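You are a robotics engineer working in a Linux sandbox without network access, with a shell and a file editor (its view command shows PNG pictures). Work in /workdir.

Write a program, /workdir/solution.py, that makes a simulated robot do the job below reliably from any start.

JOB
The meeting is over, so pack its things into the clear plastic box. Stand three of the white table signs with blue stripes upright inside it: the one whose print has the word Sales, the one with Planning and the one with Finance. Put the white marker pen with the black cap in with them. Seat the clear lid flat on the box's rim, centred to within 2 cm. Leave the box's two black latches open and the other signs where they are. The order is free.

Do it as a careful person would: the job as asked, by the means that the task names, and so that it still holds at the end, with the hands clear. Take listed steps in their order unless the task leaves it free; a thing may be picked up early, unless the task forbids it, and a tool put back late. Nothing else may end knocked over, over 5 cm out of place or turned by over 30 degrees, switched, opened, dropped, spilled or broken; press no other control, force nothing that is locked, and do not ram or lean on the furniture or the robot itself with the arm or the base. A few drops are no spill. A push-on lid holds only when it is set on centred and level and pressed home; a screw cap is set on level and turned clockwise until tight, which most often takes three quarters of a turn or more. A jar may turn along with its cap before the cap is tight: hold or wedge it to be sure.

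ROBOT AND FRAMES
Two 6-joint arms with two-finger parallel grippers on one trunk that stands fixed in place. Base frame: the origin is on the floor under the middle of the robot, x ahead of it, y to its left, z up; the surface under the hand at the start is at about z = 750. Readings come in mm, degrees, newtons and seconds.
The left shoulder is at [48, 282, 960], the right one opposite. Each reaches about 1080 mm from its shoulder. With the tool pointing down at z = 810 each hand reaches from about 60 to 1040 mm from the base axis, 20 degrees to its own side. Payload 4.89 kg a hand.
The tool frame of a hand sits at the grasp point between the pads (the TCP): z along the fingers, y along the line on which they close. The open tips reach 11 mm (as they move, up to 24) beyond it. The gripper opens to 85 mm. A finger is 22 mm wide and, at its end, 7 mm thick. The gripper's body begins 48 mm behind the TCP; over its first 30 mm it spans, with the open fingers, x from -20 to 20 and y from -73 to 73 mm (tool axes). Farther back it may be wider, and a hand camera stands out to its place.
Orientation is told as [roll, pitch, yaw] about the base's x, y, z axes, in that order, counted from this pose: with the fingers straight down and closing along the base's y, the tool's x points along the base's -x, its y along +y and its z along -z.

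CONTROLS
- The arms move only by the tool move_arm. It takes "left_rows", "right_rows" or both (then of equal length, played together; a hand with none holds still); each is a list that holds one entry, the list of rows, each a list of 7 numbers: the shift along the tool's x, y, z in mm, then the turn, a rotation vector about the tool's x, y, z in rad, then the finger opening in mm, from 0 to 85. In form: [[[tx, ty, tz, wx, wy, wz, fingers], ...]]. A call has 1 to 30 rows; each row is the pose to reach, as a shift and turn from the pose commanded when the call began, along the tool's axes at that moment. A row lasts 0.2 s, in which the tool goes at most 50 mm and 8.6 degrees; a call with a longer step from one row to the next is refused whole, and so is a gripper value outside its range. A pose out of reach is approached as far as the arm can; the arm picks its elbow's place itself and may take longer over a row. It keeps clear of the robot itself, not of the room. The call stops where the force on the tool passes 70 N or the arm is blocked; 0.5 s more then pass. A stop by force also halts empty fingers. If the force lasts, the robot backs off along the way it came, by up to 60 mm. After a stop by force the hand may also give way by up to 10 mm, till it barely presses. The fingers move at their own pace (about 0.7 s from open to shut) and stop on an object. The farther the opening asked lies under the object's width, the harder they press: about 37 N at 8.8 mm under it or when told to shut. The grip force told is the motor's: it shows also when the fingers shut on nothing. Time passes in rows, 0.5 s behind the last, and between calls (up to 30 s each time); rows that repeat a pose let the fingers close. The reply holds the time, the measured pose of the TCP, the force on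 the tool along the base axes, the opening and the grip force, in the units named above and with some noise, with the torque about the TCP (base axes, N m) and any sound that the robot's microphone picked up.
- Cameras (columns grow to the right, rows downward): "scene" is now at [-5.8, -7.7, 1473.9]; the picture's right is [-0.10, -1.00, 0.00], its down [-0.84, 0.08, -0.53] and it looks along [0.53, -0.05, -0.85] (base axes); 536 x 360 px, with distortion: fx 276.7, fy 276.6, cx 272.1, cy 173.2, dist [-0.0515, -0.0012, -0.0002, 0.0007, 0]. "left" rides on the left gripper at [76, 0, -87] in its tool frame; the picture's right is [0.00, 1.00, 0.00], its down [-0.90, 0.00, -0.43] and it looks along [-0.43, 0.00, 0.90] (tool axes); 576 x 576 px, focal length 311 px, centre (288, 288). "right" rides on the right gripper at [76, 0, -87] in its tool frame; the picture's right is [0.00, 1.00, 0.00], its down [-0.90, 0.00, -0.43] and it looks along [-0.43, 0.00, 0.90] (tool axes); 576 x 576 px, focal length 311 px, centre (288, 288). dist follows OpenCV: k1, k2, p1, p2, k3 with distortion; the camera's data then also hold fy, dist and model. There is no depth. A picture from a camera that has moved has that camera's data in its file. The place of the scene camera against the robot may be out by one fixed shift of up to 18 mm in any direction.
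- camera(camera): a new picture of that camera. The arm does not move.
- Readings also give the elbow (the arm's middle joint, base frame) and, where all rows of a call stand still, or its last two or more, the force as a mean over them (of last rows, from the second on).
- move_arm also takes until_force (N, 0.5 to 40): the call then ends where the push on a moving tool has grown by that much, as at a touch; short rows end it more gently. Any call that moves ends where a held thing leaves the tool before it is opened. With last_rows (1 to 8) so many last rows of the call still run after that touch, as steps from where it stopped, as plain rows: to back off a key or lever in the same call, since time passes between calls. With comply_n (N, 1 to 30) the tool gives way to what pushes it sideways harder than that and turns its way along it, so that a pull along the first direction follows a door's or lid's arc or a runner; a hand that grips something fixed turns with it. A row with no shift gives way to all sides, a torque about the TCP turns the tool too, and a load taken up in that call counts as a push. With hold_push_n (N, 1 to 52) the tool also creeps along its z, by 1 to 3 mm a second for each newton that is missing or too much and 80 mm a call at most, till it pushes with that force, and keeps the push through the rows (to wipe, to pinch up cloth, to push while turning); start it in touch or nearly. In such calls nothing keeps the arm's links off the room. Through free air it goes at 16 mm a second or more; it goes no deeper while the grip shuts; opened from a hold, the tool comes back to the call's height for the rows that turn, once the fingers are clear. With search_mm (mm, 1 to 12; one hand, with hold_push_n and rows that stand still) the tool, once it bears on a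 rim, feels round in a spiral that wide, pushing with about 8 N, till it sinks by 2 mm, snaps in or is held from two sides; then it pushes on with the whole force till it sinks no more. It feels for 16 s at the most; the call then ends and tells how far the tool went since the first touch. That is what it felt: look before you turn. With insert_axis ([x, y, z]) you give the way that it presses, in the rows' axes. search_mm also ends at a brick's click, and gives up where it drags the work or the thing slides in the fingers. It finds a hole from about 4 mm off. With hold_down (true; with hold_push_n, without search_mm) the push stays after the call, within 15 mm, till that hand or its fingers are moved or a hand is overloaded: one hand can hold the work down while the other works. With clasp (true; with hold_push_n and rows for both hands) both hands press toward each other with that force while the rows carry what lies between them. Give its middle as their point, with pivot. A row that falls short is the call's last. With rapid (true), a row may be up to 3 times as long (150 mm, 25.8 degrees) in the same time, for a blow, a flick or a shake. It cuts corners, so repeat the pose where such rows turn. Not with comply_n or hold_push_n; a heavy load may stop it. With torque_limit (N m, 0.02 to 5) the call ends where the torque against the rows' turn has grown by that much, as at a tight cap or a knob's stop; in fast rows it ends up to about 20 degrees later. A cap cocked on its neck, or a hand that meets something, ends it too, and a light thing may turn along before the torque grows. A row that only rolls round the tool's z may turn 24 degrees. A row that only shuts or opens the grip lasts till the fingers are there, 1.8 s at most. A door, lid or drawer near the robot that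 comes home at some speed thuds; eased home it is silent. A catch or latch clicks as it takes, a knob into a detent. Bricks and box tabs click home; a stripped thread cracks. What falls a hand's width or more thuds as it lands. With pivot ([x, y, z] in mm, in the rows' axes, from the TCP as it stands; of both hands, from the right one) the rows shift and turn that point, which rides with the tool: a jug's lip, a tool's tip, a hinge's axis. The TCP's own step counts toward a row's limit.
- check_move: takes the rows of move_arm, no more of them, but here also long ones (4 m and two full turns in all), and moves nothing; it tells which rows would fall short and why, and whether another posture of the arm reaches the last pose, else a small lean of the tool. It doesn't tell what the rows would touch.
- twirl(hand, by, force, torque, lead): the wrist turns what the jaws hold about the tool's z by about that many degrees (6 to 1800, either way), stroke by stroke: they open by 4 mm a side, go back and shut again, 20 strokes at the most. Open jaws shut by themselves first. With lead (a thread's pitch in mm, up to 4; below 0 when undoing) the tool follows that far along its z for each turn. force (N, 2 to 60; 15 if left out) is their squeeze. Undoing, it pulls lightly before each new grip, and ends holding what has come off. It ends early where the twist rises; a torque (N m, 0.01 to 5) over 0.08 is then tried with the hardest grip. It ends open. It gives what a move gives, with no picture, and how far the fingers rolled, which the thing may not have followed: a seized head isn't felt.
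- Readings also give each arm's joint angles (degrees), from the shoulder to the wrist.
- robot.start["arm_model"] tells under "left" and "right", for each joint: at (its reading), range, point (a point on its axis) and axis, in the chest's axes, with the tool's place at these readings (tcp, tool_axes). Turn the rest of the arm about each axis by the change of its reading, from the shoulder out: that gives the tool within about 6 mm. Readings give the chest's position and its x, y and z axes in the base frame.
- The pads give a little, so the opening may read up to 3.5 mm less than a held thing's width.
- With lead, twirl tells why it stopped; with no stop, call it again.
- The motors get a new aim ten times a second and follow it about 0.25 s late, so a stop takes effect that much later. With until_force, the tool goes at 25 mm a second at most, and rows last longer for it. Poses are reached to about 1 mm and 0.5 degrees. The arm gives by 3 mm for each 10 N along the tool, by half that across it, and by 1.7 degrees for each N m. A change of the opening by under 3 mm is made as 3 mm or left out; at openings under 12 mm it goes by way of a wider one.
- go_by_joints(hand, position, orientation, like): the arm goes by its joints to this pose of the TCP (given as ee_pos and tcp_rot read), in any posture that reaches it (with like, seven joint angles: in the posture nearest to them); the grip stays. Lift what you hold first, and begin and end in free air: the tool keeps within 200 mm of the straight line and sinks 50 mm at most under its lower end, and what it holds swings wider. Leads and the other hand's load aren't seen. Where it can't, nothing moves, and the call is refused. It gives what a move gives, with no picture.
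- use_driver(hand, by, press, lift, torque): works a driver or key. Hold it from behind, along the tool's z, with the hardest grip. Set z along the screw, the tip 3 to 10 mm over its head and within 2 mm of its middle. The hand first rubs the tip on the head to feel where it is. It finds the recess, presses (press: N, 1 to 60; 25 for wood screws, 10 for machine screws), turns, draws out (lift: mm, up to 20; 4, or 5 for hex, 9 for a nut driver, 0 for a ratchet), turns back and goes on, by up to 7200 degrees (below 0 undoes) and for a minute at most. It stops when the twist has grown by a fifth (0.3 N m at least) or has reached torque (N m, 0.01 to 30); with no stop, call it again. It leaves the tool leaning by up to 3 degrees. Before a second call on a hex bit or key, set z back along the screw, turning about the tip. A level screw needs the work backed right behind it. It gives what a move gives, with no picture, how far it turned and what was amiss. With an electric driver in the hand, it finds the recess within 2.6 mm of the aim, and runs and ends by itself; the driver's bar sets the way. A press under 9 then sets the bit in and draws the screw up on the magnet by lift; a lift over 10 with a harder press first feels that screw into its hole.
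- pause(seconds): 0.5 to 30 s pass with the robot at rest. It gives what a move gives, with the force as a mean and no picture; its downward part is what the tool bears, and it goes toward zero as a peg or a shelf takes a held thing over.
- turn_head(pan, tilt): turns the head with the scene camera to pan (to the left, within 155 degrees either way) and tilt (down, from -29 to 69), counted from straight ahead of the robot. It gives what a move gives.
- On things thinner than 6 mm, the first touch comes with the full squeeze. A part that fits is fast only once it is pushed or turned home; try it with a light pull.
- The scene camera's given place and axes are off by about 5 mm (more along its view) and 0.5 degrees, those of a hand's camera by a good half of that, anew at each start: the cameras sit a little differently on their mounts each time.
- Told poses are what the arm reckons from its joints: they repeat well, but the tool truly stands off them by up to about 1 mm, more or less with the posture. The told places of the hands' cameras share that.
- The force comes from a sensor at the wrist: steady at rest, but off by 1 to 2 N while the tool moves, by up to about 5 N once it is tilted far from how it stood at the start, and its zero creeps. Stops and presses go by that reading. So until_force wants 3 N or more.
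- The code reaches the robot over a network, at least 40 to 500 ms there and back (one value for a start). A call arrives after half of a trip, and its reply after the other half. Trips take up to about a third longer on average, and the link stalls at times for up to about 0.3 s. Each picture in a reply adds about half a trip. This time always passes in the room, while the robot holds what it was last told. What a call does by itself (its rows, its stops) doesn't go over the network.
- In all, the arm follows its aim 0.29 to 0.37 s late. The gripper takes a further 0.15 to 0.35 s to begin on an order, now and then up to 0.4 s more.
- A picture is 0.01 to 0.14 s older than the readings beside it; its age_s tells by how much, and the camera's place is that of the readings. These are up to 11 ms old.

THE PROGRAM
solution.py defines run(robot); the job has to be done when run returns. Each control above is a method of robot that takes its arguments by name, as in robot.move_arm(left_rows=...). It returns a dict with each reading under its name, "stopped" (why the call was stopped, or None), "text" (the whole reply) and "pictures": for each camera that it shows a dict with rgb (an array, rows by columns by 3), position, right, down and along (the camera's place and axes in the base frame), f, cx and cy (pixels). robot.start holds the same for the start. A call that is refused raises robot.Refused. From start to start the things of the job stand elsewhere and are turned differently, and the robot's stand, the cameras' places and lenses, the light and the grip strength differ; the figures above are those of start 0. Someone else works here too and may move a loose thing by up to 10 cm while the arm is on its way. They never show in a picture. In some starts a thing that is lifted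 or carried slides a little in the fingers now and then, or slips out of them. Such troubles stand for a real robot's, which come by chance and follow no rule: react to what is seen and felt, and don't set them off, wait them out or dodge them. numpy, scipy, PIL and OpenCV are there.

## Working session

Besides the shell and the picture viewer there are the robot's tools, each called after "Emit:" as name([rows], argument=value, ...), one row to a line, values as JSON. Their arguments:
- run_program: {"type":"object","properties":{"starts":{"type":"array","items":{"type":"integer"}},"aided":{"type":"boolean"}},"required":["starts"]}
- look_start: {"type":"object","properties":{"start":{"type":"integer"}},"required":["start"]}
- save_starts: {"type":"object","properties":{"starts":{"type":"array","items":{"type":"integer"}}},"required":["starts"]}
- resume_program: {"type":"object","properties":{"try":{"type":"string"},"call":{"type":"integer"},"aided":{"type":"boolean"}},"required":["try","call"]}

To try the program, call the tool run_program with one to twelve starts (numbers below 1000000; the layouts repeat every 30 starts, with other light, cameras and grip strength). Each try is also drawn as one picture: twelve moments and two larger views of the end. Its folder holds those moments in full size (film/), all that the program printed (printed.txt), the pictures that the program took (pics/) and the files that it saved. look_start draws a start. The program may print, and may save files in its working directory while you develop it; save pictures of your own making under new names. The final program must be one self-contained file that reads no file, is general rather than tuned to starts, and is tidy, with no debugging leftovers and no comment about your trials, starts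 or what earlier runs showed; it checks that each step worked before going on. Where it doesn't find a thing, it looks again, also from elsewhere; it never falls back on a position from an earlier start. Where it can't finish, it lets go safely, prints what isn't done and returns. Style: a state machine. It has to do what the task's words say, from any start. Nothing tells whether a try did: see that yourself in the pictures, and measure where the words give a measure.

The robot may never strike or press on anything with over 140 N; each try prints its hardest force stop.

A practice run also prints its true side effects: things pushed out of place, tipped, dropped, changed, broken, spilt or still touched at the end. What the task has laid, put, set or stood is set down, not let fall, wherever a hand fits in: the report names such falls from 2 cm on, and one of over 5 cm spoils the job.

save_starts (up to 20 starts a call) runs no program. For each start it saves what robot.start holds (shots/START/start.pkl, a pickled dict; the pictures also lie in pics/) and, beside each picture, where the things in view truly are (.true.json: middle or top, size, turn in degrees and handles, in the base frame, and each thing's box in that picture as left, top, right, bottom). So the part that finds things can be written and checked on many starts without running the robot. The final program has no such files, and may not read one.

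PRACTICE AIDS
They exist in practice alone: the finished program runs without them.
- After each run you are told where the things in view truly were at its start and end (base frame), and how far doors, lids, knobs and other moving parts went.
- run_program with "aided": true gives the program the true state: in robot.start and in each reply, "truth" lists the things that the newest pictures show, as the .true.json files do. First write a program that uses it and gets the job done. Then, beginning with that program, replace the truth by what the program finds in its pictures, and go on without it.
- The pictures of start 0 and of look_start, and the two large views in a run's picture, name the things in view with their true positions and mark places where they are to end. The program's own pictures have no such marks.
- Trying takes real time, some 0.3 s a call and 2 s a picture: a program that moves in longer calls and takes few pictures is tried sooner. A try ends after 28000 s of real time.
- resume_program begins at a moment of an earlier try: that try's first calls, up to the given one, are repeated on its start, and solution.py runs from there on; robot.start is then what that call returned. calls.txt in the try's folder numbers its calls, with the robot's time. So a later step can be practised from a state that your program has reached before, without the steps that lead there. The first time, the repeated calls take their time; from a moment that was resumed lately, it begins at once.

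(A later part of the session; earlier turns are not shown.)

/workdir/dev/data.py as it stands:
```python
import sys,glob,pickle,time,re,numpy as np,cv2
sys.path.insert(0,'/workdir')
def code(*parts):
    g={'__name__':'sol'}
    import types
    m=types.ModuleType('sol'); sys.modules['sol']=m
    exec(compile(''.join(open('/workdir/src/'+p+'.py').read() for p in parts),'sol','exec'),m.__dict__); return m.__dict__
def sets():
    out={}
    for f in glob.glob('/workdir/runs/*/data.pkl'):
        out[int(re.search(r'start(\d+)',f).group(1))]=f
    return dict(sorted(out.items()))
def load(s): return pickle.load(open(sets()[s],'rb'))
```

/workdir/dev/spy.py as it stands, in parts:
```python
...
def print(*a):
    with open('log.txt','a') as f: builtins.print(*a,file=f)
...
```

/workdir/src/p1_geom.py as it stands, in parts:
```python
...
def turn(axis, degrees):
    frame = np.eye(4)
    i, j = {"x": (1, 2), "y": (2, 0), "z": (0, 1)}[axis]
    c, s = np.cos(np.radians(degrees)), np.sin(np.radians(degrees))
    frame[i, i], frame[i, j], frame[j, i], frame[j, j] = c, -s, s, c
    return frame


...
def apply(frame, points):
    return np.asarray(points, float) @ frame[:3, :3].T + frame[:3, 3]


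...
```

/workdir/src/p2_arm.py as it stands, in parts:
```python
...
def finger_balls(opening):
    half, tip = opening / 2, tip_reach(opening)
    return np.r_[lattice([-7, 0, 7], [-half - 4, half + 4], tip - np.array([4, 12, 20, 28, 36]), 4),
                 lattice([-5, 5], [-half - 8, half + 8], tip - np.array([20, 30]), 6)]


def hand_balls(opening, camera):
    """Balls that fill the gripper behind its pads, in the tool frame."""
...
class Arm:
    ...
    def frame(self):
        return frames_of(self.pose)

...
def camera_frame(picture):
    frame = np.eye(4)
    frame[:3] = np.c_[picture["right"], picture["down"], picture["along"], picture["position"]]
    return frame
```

View /workdir/viz/a.png

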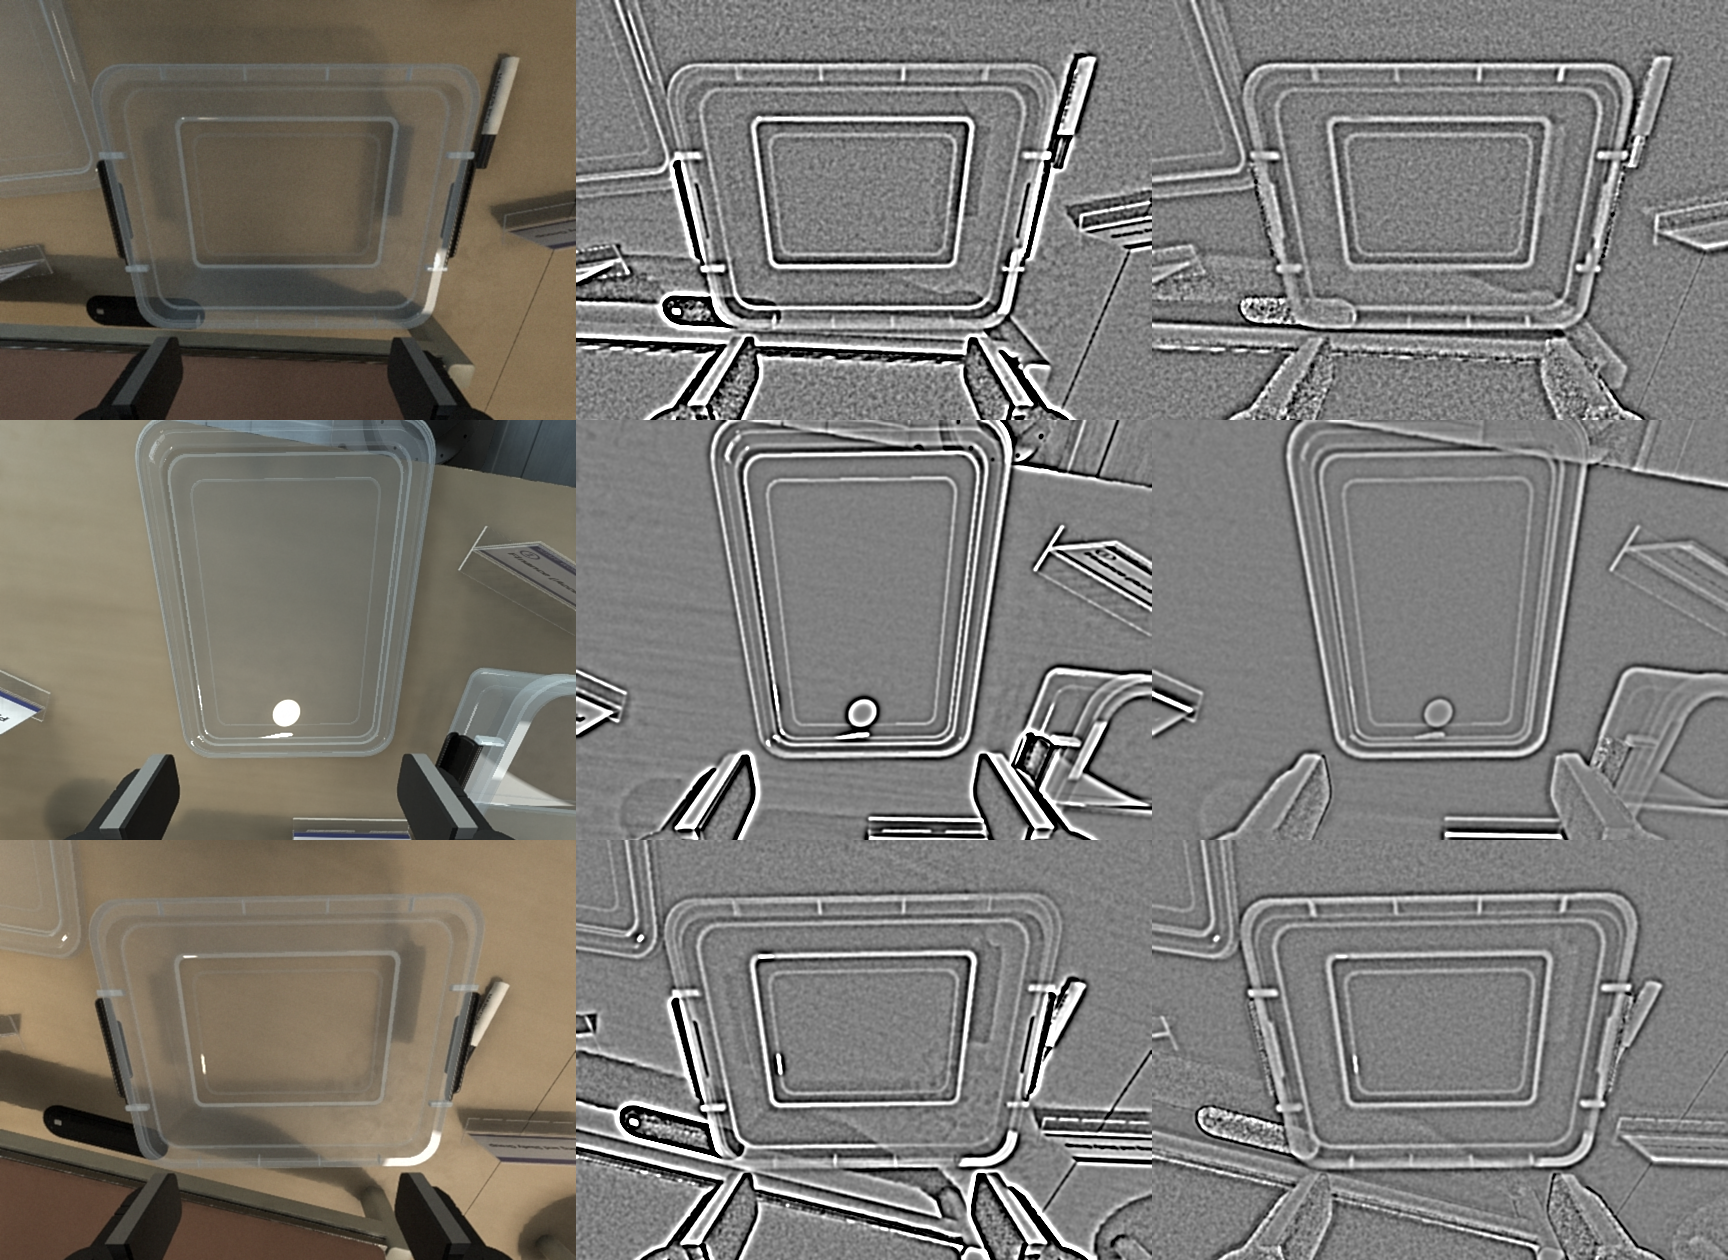

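```bash
cd /workdir && cat > src/p4_view.py <<'E'

# ---------------------------------------------------------------- pictures


def blurred(image, sigma):
    return cv2.GaussianBlur(image, (0, 0), sigma) if sigma > 0.3 else image


def ramp(value, low, high):
    return np.clip((value - low) / (high - low), 0, 1)


class View:
    """A picture with its camera, and maps of the cues by which things are found in it."""

    def __init__(self, picture, camera, hidden=()):
        self.camera = camera
        self.told = camera_frame(picture)
        self.frame = self.told
        self.focal = np.array([picture["f"], picture.get("fy", picture["f"])])
        self.centre = np.array([picture["cx"], picture["cy"]]) - 0.5
        self.radial = picture["dist"][:2] if "dist" in picture else (0.0, 0.0)
        red, green, blue = cv2.split(np.log(blurred(np.float32(picture["rgb"]), 0.6) + 10))
        self.grey = (red + green + blue) / 3
        self.free = np.ones(self.grey.shape, np.float32)
        for balls in hidden:
            self.hide(balls)
        clear = blue - 0.5 * red
        self.cues = {
            "line": np.tanh((blurred(clear, 0.6) - blurred(clear, 3.0)) / 0.025),
            "blue": ramp(blue - green, 0.15, 0.5) * ramp(red - green, -0.25, -0.1),
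            "pink": ramp(red - 2 * green + blue, 0.0, 0.2) * ramp(red - blue, 0.05, 0.2),
            "light": np.tanh((self.grey - blurred(self.grey, 10)) / 0.3),
            "pale": np.tanh((blue - red - blurred(blue - red, 10)) / 0.15)}
        self.maps = {}

    @property
    def eye(self):
        return self.frame[:3, 3]

    def project(self, points):
        """Columns, rows and depths of points."""
        local = (np.float32(points) - np.float32(self.eye)) @ np.float32(self.frame[:3, :3])
        depth = np.maximum(local[..., 2], 1.0)
        x, y = local[..., 0] / depth, local[..., 1] / depth
        spread = np.minimum(x * x + y * y, 2.0)
        scale = 1 + spread * (self.radial[0] + self.radial[1] * spread)
        return (np.float32(self.focal[0] * x * scale + self.centre[0]),
                np.float32(self.focal[1] * y * scale + self.centre[1]), depth)

    def hide(self, balls):
        """Blank the part of the picture that these balls cover."""
        for column, row, depth, radius in zip(*self.project(balls[:, :3]), balls[:, 3]):
            if depth > radius and max(abs(column), abs(row)) < 3000:
                slant = np.hypot(1, np.hypot(column - self.centre[0], row - self.centre[1]) / self.focal[0])
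                cv2.circle(self.free, (int(column), int(row)), int(self.focal[0] * radius / depth * slant) + 2, 0, -1)

    def map(self, cue, sigma):
        """The cue smoothed by so many pixels, zero where the picture is blanked."""
        key = cue, round(2 * sigma) / 2
        if key not in self.maps:
            self.maps[key] = blurred(self.cues[cue] * self.free, key[1])
        return self.maps[key]

    @staticmethod
    def read(image, columns, rows):
        return cv2.remap(image, columns, rows, cv2.INTER_LINEAR, borderValue=0)
E
cat > /tmp/f2.py <<'E'
exec(open('/workdir/dev/data.py').read())
globals().update(code('p1_geom','p2_arm','p3_plan','p4_view'))
def mk(v,d):
    hid=[]
    if v['cam']!='scene':
        b=np.r_[hand_balls(v['width'],d['mounts'][v['cam']][:3,3])[:-2],finger_balls(v['width'])]; hid=[np.c_[apply(v['tool'],b[:,:3]),b[:,3]+2]]
    return View(v,v['cam'],hid)
acc={}
for s in sets():
    d=load(s)
    for v in d['views']:
        if v['cam']=='scene': continue
        V=mk(v,d)
        for name,hx,hy,zs in (('lid',197,152,np.arange(-15,35,1.)),('box',194,149,np.arange(-15,165,1.))):
            if v['tag'] not in(name,'survey'): continue
            F=d['truth'][name]; ds=np.arange(-20,70,1.)
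            for k in range(4):
                h,l=(hx,hy) if k%2==0 else (hy,hx)
                for t in np.linspace(-(l-70),l-70,9):
                    D,Z=np.meshgrid(ds,zs); P=apply(F@turn('z',90*k),np.stack([h-D,np.full_like(D,t),Z],-1))
                    c,r,dep=V.project(P); a=acc.setdefault((name,k%2),[0,0]); w=V.read(V.free,c,r)*(dep<650)
                    a[0]=a[0]+V.read(V.cues['line'],c,r)*w; a[1]=a[1]+w
ims=[]
for k,(a,w) in acc.items():
    m=a/w; zs0=-15
    im=cv2.resize(np.clip(128+m*200,0,255).astype(np.uint8)[::-1],None,fx=4,fy=4,interpolation=cv2.INTER_CUBIC); ims.append(cv2.copyMakeBorder(im,720-im.shape[0],0,0,6,0))
    mx=(ndimage.maximum_filter(m,(15,7))==m)&(m>0.1); mn=(ndimage.minimum_filter(m,(15,7))==m)&(m<-0.15)
    print(k,'max (inset,z,val)',[(int(j-20),int(i-15),round(float(m[i,j]),2)) for i,j in zip(*np.nonzero(mx))]); print('   min',[(int(j-20),int(i-15),round(float(m[i,j]),2)) for i,j in zip(*np.nonzero(mn))])
    if k[0]=='lid': print(np.round(m[15+8,10:80]*10).astype(int))
cv2.imwrite('/workdir/viz/a.png',np.hstack(ims))
E
python3 /tmp/f2.py
```

```text
('lid', 0) max (inset,z,val) [(-11, -15, 0.23), (49, -3, 0.25), (28, 0, 0.26), (-1, 3, 0.47), (23, 9, 0.17), (13, 22, 0.23), (32, 23, 0.15)]
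   min [(33, -5, -0.33), (9, -1, -0.25), (38, 3, -0.32), (16, 12, -0.32), (-6, 13, -0.48)]
[-4 -5 -5 -4 -4 -3 -2 -1  0  2  3  4  4  3  2  1  1  1  0  0 -1 -1 -2 -3
 -3 -3 -3 -2 -1 -1  0  1  2  2  1  0  0  0  1  2  2  1  0 -1 -1 -1 -1 -2
 -2 -3 -3 -3 -3 -3 -3 -2 -2 -1  0  1  2  2  2  1  0  0  0  0  0 -1]
('lid', 1) max (inset,z,val) [(-10, -15, 0.12), (29, 4, 0.25), (51, 5, 0.23), (2, 12, 0.29), (23, 13, 0.16), (13, 26, 0.12)]
   min [(32, -8, -0.19), (9, -5, -0.2), (38, 3, -0.32), (-6, 12, -0.46), (16, 13, -0.27), (20, 24, -0.23), (39, 27, -0.17)]
[-3 -4 -4 -4 -4 -4 -3 -1  0  2  2  3  2  2  1  1  1  1  0  0  0 -1 -2 -2
 -2 -2 -2 -2 -2 -1 -1  0  1  1  1  0  0  1  1  2  2  1  0 -1 -2 -2 -2 -3
 -3 -3 -3 -3 -3 -2 -2 -2 -1  0  0  1  2  2  2  1  1  0  0  0 -1 -1]
('box', 0) max (inset,z,val) [(59, 1, 0.4), (38, 2, 0.58), (-20, 83, 0.16), (17, 110, 0.34), (-1, 132, 0.54), (5, 141, 0.59)]
   min [(42, -14, -0.48), (66, -3, -0.28), (47, 1, -0.61), (30, 4, -0.47), (-18, 45, -0.17), (54, 65, -0.16), (68, 83, -0.15), (-4, 85, -0.21), (62, 97, -0.2), (21, 103, -0.2), (-1, 113, -0.18), (28, 115, -0.17), (69, 119, -0.17), (-15, 125, -0.24), (11, 127, -0.3), (34, 128, -0.2), (23, 140, -0.32), (-3, 146, -0.21), (35, 164, -0.17)]
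('box', 1) max (inset,z,val) [(59, 2, 0.41), (39, 6, 0.69), (-15, 110, 0.22), (18, 114, 0.39), (3, 137, 0.68), (20, 159, 0.25)]
   min [(67, 0, -0.27), (48, 4, -0.64), (31, 10, -0.5), (-8, 51, -0.21), (69, 60, -0.37), (53, 70, -0.38), (-20, 71, -0.3), (8, 83, -0.26), (-7, 98, -0.21), (3, 108, -0.31), (23, 108, -0.36), (58, 116, -0.15), (12, 119, -0.36), (30, 121, -0.32), (42, 130, -0.16), (21, 142, -0.36), (-3, 145, -0.52), (43, 149, -0.22), (30, 151, -0.38), (12, 164, -0.15), (55, 164, -0.19)]
```

View /workdir/viz/a.png

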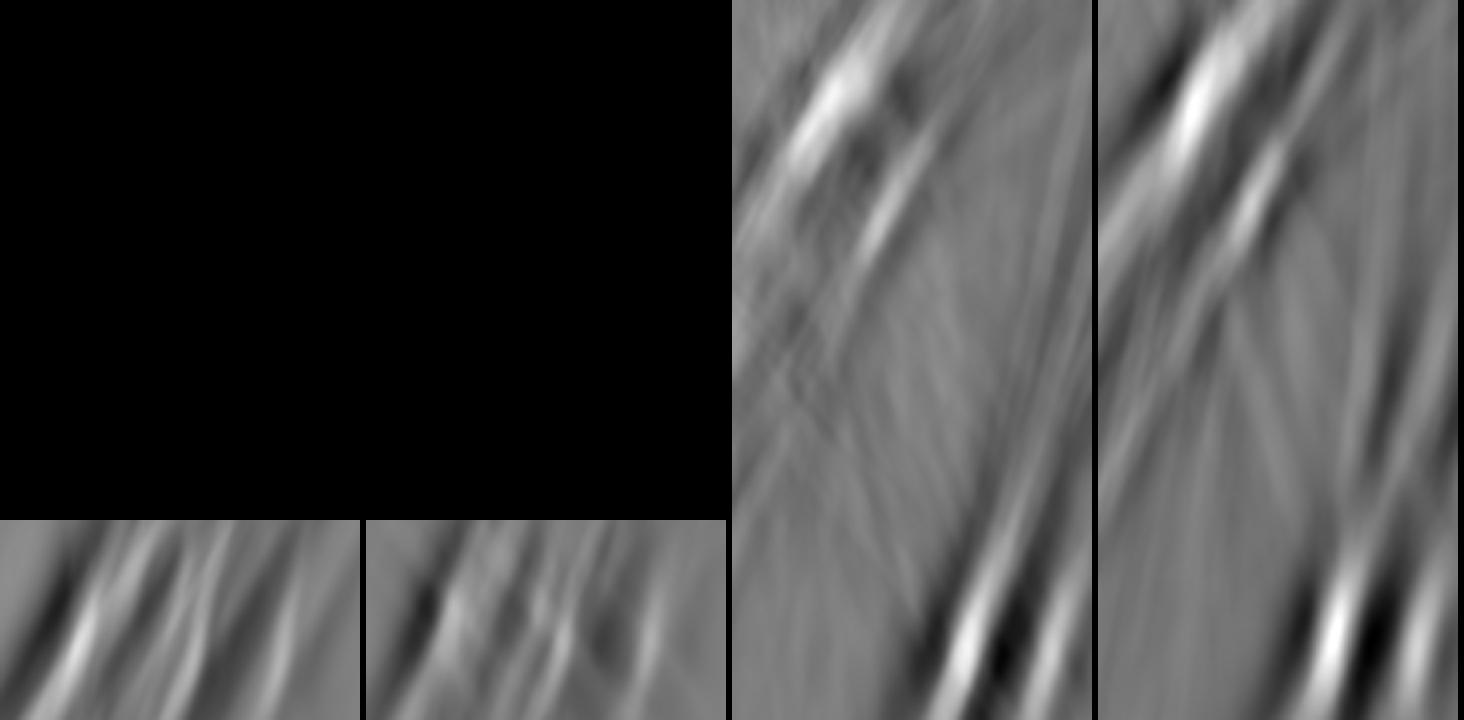

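```bash
cd /workdir; ls; wc -l src/* dev/*; cat src/p1_geom.py
```

```text
dev
pics
runs
shots
solution.py
src
start0
viz
  228 src/p1_geom.py
  181 src/p2_arm.py
  278 src/p3_plan.py
   67 src/p4_view.py
  118 dev/aided.py
   38 dev/collect.py
   13 dev/data.py
   26 dev/e1.py
   26 dev/e2.py
   33 dev/e3.py
   32 dev/e4.py
   22 dev/e5.py
   25 dev/e6.py
   30 dev/e7.py
   29 dev/fake.py
   41 dev/lib0.py
   11 dev/list.py
   10 dev/mont.py
   43 dev/spy.py
   29 dev/vis0.py
 1280 total
"""Pack three named table signs and a marker pen into the clear box and seat its lid.

Lengths are in mm and angles in degrees, in the robot's base frame. A pose is
[x, y, z, roll, pitch, yaw] of a hand; a frame is a 4 x 4 matrix.
"""
import itertools
from dataclasses import dataclass, field

import cv2
import numpy as np
from scipy import ndimage, optimize
from scipy.spatial.transform import Rotation

# ---------------------------------------------------------------- sizes of the things

DESK = 750.0

SIGN_HALF, SIGN_FOOT, SIGN_TOP = 100.0, 25.0, 107.0
PEN_HALF, PEN_RADIUS = 67.0, 9.5
BOX_FLOOR, BOX_RIM = 4.0, 140.0
FLOOR_HALF, MOUTH_HALF, RIM_HALF = (154.0, 109.0), (175.0, 130.0), (194.0, 149.0)
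LID_HALF, LID_TOP, LID_PANEL = (197.0, 152.0), 16.0, 6.0
RIDGE_WIDTH = 29.0
LID_SEAT = 131.0
SHELF_RADIUS, SHELF_TOP = 100.0, 155.0
SCREEN_LOW, SCREEN_TOP = 145.0, 323.0

# ---------------------------------------------------------------- frames and solids

DOWN = np.diag([-1.0, 1.0, -1.0, 1.0])


def shift(x=0.0, y=0.0, z=0.0):
    frame = np.eye(4)
    frame[:3, 3] = x, y, z
    return frame


def turn(axis, degrees):
    frame = np.eye(4)
    i, j = {"x": (1, 2), "y": (2, 0), "z": (0, 1)}[axis]
    c, s = np.cos(np.radians(degrees)), np.sin(np.radians(degrees))
    frame[i, i], frame[i, j], frame[j, i], frame[j, j] = c, -s, s, c
    return frame


def standing(x, y, yaw, z=DESK):
    return shift(x, y, z) @ turn("z", yaw)


def inverse(frame):
    return np.linalg.inv(frame)


def apply(frame, points):
    return np.asarray(points, float) @ frame[:3, :3].T + frame[:3, 3]


def heading(frame):
    return float(np.degrees(np.arctan2(frame[1, 0], frame[0, 0])))


def lean(frame):
    return float(np.degrees(np.arccos(np.clip(frame[2, 2], -1, 1))))


def wrap(angle, period=360.0):
    return (angle + period / 2) % period - period / 2


def apart(a, b):
    """Level distance between the origins of two frames."""
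    return float(np.linalg.norm(a[:2, 3] - b[:2, 3]))


def frames_of(poses):
    poses = np.asarray(poses, float)
    flat = poses.reshape(-1, 6)
    frames = np.tile(np.eye(4), (len(flat), 1, 1))
    frames[:, :3, :3] = Rotation.from_euler("xyz", flat[:, 3:], degrees=True).as_matrix()
    frames[:, :3, 3] = flat[:, :3]
    return (frames @ DOWN).reshape(poses.shape[:-1] + (4, 4))


def pose_of(frame):
    r = frame @ DOWN
    angles = np.arctan2([r[2, 1], -r[2, 0], r[1, 0]], [r[2, 2], np.hypot(r[2, 1], r[2, 2]), r[0, 0]])
    return np.r_[frame[:3, 3], np.degrees(angles)]


def moved(pose, x=0.0, y=0.0, z=0.0):
    return pose + [x, y, z, 0, 0, 0]


def at_height(pose, z):
    return moved(pose, z=z - pose[2])


def backed(pose, distance):
    """The pose drawn back along its fingers."""
    return moved(pose, *(-distance * frames_of(pose)[:3, 2]))


def sample_path(poses, step, turn_step):
    """Poses along straight legs, the first given one left out."""
    out = []
    for a, b in zip(poses[:-1], poses[1:]):
        count = max(np.linalg.norm(b[:3] - a[:3]) / step, np.linalg.norm(b[3:] - a[3:]) / turn_step, 1)
        out.append(np.linspace(a, b, int(np.ceil(count)) + 1)[1:])
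    return np.concatenate(out)


def outline_distance(x, y, half_x, half_y, corner):
    """Signed distance from a rectangle with round corners."""
    dx, dy = np.abs(x) - half_x + corner, np.abs(y) - half_y + corner
    return np.hypot(np.maximum(dx, 0), np.maximum(dy, 0)) + np.minimum(np.maximum(dx, dy), 0) - corner


def extrude(level, z, low, high):
    """Signed distance from a prism, given that from its cross-section."""
    upright = np.maximum(low - z, z - high)
    return np.hypot(np.maximum(level, 0), np.maximum(upright, 0)) + np.minimum(np.maximum(level, upright), 0)


def block(p, half_x, half_y, low, high, corner=0.0):
    return extrude(outline_distance(p[:, 0], p[:, 1], half_x, half_y, corner), p[:, 2], low, high)


def sign_solid(p):
    return np.minimum(block(p, SIGN_HALF, 2.5, 0, SIGN_TOP), block(p, SIGN_HALF, SIGN_FOOT, 0, 4))


def pen_solid(p):
    return block(p, PEN_HALF, PEN_RADIUS + 1, 0, 2 * PEN_RADIUS + 2)


def lid_solid(p):
    return block(p, *LID_HALF, 0, LID_TOP, 35)


def box_solid(p):
    x, y, z = p.T
    flare = (MOUTH_HALF[0] - FLOOR_HALF[0]) * np.clip(z / 110, 0, 1)
    wall = outline_distance(x, y, FLOOR_HALF[0] + flare, FLOOR_HALF[1] + flare, 12 + flare)
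    mouth = outline_distance(x, y, *MOUTH_HALF, 30)
    rim = outline_distance(x, y, *RIM_HALF, 35)
    latch = outline_distance(np.abs(x) - 204, y, 18, 62, 4)
    lugs = outline_distance(np.abs(x) - 195, y, 12, 70, 2)
    return np.minimum.reduce([
        extrude(np.abs(wall - 2) - 2, z, 0, BOX_RIM),
        extrude(np.maximum(rim, -mouth), z, BOX_RIM - 14, BOX_RIM),
        extrude(latch, z, 88, 128),
        extrude(lugs, z, 115, BOX_RIM + 5)])


def screen_solid(p):
    """The origin lies under the middle of the panel's face, x along it and y toward the robot."""
    return np.minimum.reduce([
        block(p + [0, 13, 0], 410, 13, SCREEN_LOW - 12, SCREEN_TOP + 4),
        block(p + [80, 11, 0], 530, 21, SCREEN_LOW - 48, SCREEN_LOW - 6),
        block(p + [-428, 11, 0], 22, 21, 0, SCREEN_LOW),
        block(p + [575, 11, 0], 22, 21, 0, SCREEN_LOW)])


def shelf_solid(p):
    """The disc with the small things on it, and the tall canister at its back."""
    disc = np.hypot(p[:, 0], p[:, 1]) - SHELF_RADIUS
    canister = np.hypot(p[:, 0] - 50, p[:, 1] + 7) - 48
    return np.minimum(extrude(disc, p[:, 2], SHELF_TOP - 18, SHELF_TOP + 28),
                      extrude(canister, p[:, 2], SHELF_TOP, SHELF_TOP + 135))


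def lattice(xs, ys, zs, radius):
    return np.array([(x, y, z, radius) for x in xs for y in ys for z in zs], float)


def round_rectangle(half_x, half_y, corner, spacing):
    """Points along a rectangle with round corners, and their outward normals."""
    points, normals = [], []
    for k in range(4):
        long, short = (half_x, half_y) if k % 2 else (half_y, half_x)
        count = int(round(2 * (long - corner) / spacing))
        side = (np.arange(count) + 0.5) / count * 2 * (long - corner) - (long - corner)
        count = max(1, int(round(corner * np.pi / 2 / spacing)))
        angle = (np.arange(count) + 0.5) / count * np.pi / 2
        arc = np.c_[np.cos(angle), np.sin(angle)]
        quarter = turn("z", 90 * k)[:2, :2].T
        points += [np.c_[np.full(len(side), short), side] @ quarter,
                   (arc * corner + [short - corner, long - corner]) @ quarter]
        normals += [np.tile([1.0, 0.0], (len(side), 1)) @ quarter, arc @ quarter]
    return np.concatenate(points), np.concatenate(normals)


def _lid_balls():
    edge = round_rectangle(LID_HALF[0] - 8, LID_HALF[1] - 8, 28, 12)[0]
    return np.r_[np.c_[edge, np.full((len(edge), 2), 8.0)],
                 lattice(np.linspace(-160, 160, 11), np.linspace(-115, 115, 9), [8], 6)]


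SOLIDS = {"sign": sign_solid, "pen": pen_solid, "lid": lid_solid, "box": box_solid,
          "screen": screen_solid, "shelf": shelf_solid}
EXTENTS = {"sign": 150, "pen": 75, "lid": 250, "box": 290, "screen": 700, "shelf": 320}
_SIGN_STEPS = np.linspace(2 - SIGN_HALF, SIGN_HALF - 2, 15)
BALLS = {
    "sign": np.r_[lattice(_SIGN_STEPS, [0], np.linspace(15, SIGN_TOP - 2, 6), 2),
                  lattice(_SIGN_STEPS, [2 - SIGN_FOOT, 0, SIGN_FOOT - 2], [2], 2)],
    "pen": lattice(np.linspace(9 - PEN_HALF, PEN_HALF - 9, 13), [0], [PEN_RADIUS], PEN_RADIUS),
    "lid": _lid_balls()}


@dataclass(eq=False)
class Thing:
    """Something on the desk. Its frame lies under its middle, with x along its length."""
    kind: str
    frame: np.ndarray
    name: str = ""

    def distance(self, points):
        local = apply(inverse(self.frame), points)
        distance = np.linalg.norm(local, axis=1) - EXTENTS[self.kind]
        near = distance < 100
        distance[near] = SOLIDS[self.kind](local[near])
        return distance

    @property
    def place(self):
        return self.frame[:3, 3]
```

```bash
cd /workdir; cat src/p2_arm.py
```

```text
# ---------------------------------------------------------------- arms

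TOOL_LENGTH, WRIST_LINK, WRIST_OFFSET, UPPER_ARM, FOREARM = 242.0, 100.0, 134.0, 425.0, 392.0
WRIST_LIMIT = 168.0
OPEN = 85.0


class Setback(Exception):
    """A step did not go as it should."""


def tip_reach(opening):
    """How far the fingertips stand beyond the grasp point."""
    return float(np.sqrt(57.15 ** 2 - (opening / 2 - 4.9) ** 2) - 32.7)


def finger_balls(opening):
    half, tip = opening / 2, tip_reach(opening)
    return np.r_[lattice([-7, 0, 7], [-half - 4, half + 4], tip - np.array([4, 12, 20, 28, 36]), 4),
                 lattice([-5, 5], [-half - 8, half + 8], tip - np.array([20, 30]), 6)]


def hand_balls(opening, camera):
    """Balls that fill the gripper behind its pads, in the tool frame."""
    half, tip = opening / 2, tip_reach(opening)
    joint = np.array([half + 18, tip - 46])
    knuckle = np.array([np.interp(opening, [0, 30, 85], [53, 58, 64]),
                        np.interp(opening, [0, 30, 85], [-57, -62, -80])])
    links = np.r_[np.linspace(joint, knuckle, 6), np.linspace(knuckle, [30, -88], 4)[1:]]
    ring = [(27 * np.cos(a), 27 * np.sin(a), -108, 12) for a in np.arange(12) * np.pi / 6]
    return np.r_[[(x, side * y, z, 9) for y, z in links for x in (-9, 9) for side in (-1, 1)],
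                 lattice([0], [-22, 0, 22], [-67, -88], 20), ring,
                 lattice([0], [0], np.arange(-135, -230, -22), 41),
                 lattice([-41], [0], [-90, -105], 21),
                 [(*(camera + [8, 0, -10]), 22), (55, 0, -110, 11)]]


class Arm:
    """One arm: what it reads, where its links lie at a pose, and its moves."""

    def __init__(self, link, name):
        self.link, self.name = link, name
        self.side = 1 if name == "left" else -1
        start = link.last
        self.base = np.array(start["arm_model"][name]["point"][0]) + start["chest position"]
        picture = start["pictures"][name]
        self.opening = min(OPEN, self.width)
        self.aim = np.zeros(6)
        self.aim = self.pose
        self.mount = inverse(frames_of(self.aim)) @ camera_frame(picture)
        self.load = None
        self.hold = None

    @property
    def pose(self):
        pose = np.r_[self.link.last[self.name + "_ee_pos"], self.link.last[self.name + "_tcp_rot"]]
        pose[5] = self.aim[5] + wrap(pose[5] - self.aim[5])
        return pose

    @property
    def frame(self):
        return frames_of(self.pose)

    @property
    def width(self):
        return float(self.link.last[self.name + "_gripper_width"])

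    @property
    def force(self):
        return np.array(self.link.last[self.name + "_ft_force"], float)

    def links(self, frames):
        """Balls along the wrist and forearm at these frames, whether each is in reach, and the last joint."""
        axis = frames[:, :3, 2]
        wrist = frames[:, :3, 3] - TOOL_LENGTH * axis
        out = wrist - self.base
        radius = np.maximum(np.hypot(out[:, 0], out[:, 1]), WRIST_OFFSET + 1)
        swing = np.arctan2(out[:, 1], out[:, 0]) + self.side * np.arcsin(WRIST_OFFSET / radius)
        ahead = np.c_[np.cos(swing), np.sin(swing), np.zeros(len(swing))]
        across = np.c_[-ahead[:, 1], ahead[:, 0], ahead[:, 2]]
        link = np.cross(axis, across)
        bend = np.linalg.norm(link, axis=1)
        link /= np.maximum(bend, 1e-6)[:, None]
        knee = wrist - WRIST_LINK * link
        far, high = ((knee - self.base) * ahead).sum(1), knee[:, 2] - self.base[2]
        span = np.hypot(far, high)
        slope = np.arctan2(high, far) + np.arccos(np.clip(
            (UPPER_ARM ** 2 + span ** 2 - FOREARM ** 2) / (2 * UPPER_ARM * span), -1, 1))
        elbow = self.base + UPPER_ARM * (np.cos(slope)[:, None] * ahead + np.sin(slope)[:, None] * [0, 0, 1])
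        end = knee + self.side * WRIST_OFFSET * across
        tool_x = frames[:, :3, 0]
        twist = np.degrees(np.arctan2((np.cross(link, tool_x) * axis).sum(1), -(link * tool_x).sum(1)))
        reached = ((span < UPPER_ARM + FOREARM - 12) & (span > 150) & (far > 60) & (bend > 0.55)
                   & (np.abs(twist) < WRIST_LIMIT))
        centres = [wrist, wrist - 25 * axis, (wrist + knee) / 2, knee, knee - 25 * link, (knee + end) / 2, end]
        centres += [end + (elbow - end) * part for part in np.linspace(0.14, 1, 7)]
        return np.stack(centres, 1), reached, twist

    def unwound(self, pose):
        """The same pose, its yaw counted so that the way there keeps the last joint in its range."""
        here = self.aim
        twist = self.links(frames_of([here, pose]))[2]
        bearings = [np.degrees(np.arctan2(p[1] - self.base[1], p[0] - self.base[0])) for p in (here, pose)]
        yaw = here[5] + wrap(bearings[1] - bearings[0]) + twist[1] - twist[0]
        return np.r_[pose[:5], yaw + wrap(pose[5] - yaw)]

    def body(self):
        """Balls that fill the hand and the arm as they stand."""
        frame = self.frame
        hand = hand_balls(self.opening, self.mount[:3, 3])
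        hand = np.r_[hand[hand[:, 3] > 15], lattice([0], [-45, 0, 45], [0, -45], 30)]
        links = self.links(frame[None])[0][0]
        return np.r_[np.c_[apply(frame, hand[:, :3]), hand[:, 3]], np.c_[links, np.full(len(links), 56.0)]]

    def play(self, poses, **options):
        """Go through the poses, one a row. Returns why the arm stopped early, if it did."""
        for first in range(0, len(poses), 30):
            part = poses[first:first + 30]
            steps = inverse(frames_of(self.aim)) @ frames_of(part)
            rows = np.c_[steps[:, :3, 3], Rotation.from_matrix(steps[:, :3, :3]).as_rotvec(),
                         np.full(len(part), self.opening)]
            stopped = self.link.call("move_arm", **{self.name + "_rows": [rows.tolist()]}, **options)["stopped"]
            self.aim = np.array(part[-1])
            if stopped:
                self.aim = part[np.argmin(np.linalg.norm(
                    np.c_[part[:, :3] - self.pose[:3], wrap(part[:, 3:] - self.pose[3:])], axis=1))]
                self.aim = self.pose
                return stopped
            error = self.pose - self.aim
            if np.linalg.norm(error[:3]) > 10 or np.linalg.norm(error[3:]) > 5:
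                self.aim = self.pose
                return "the pose was not reached"
        return None

    def follow(self, waypoints, step=42.0, turn_step=7.5):
        """Travel along the waypoints, easing in and out."""
        poses = sample_path([self.aim, *waypoints], step / 4, turn_step / 4)
        picks, index = [], -1
        while index < len(poses) - 1:
            left = len(poses) - 1 - index
            index += max(1, min(4, len(picks) + 1, (left + 1) // 2))
            picks.append(index)
        stopped = self.play(poses[picks])
        if stopped:
            raise Setback(f"the {self.name} arm stopped on its way: {stopped}")

    def feel(self, goal, force=4.0, step=4.0):
        """Creep toward the goal; True if something was touched before it."""
        return bool(self.play(sample_path([self.aim, goal], step, 1.0), until_force=force))

    def grip(self, opening):
        self.opening = opening
        self.play(np.array([self.aim, self.aim]))

    def preshape(self, opening):
        """Let the fingers go to this opening during the next move."""
        self.opening = opening


class Link:
    """The robot, with its newest readings."""

    def __init__(self, robot):
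        self.robot = robot
        self.last = dict(robot.start)

    def call(self, control, **arguments):
        try:
            reply = getattr(self.robot, control)(**arguments)
        except self.robot.Refused as refusal:
            raise Setback(f"{control} was refused: {refusal}") from refusal
        self.last.update(reply)
        return reply


def camera_frame(picture):
    frame = np.eye(4)
    frame[:3] = np.c_[picture["right"], picture["down"], picture["along"], picture["position"]]
    return frame
```

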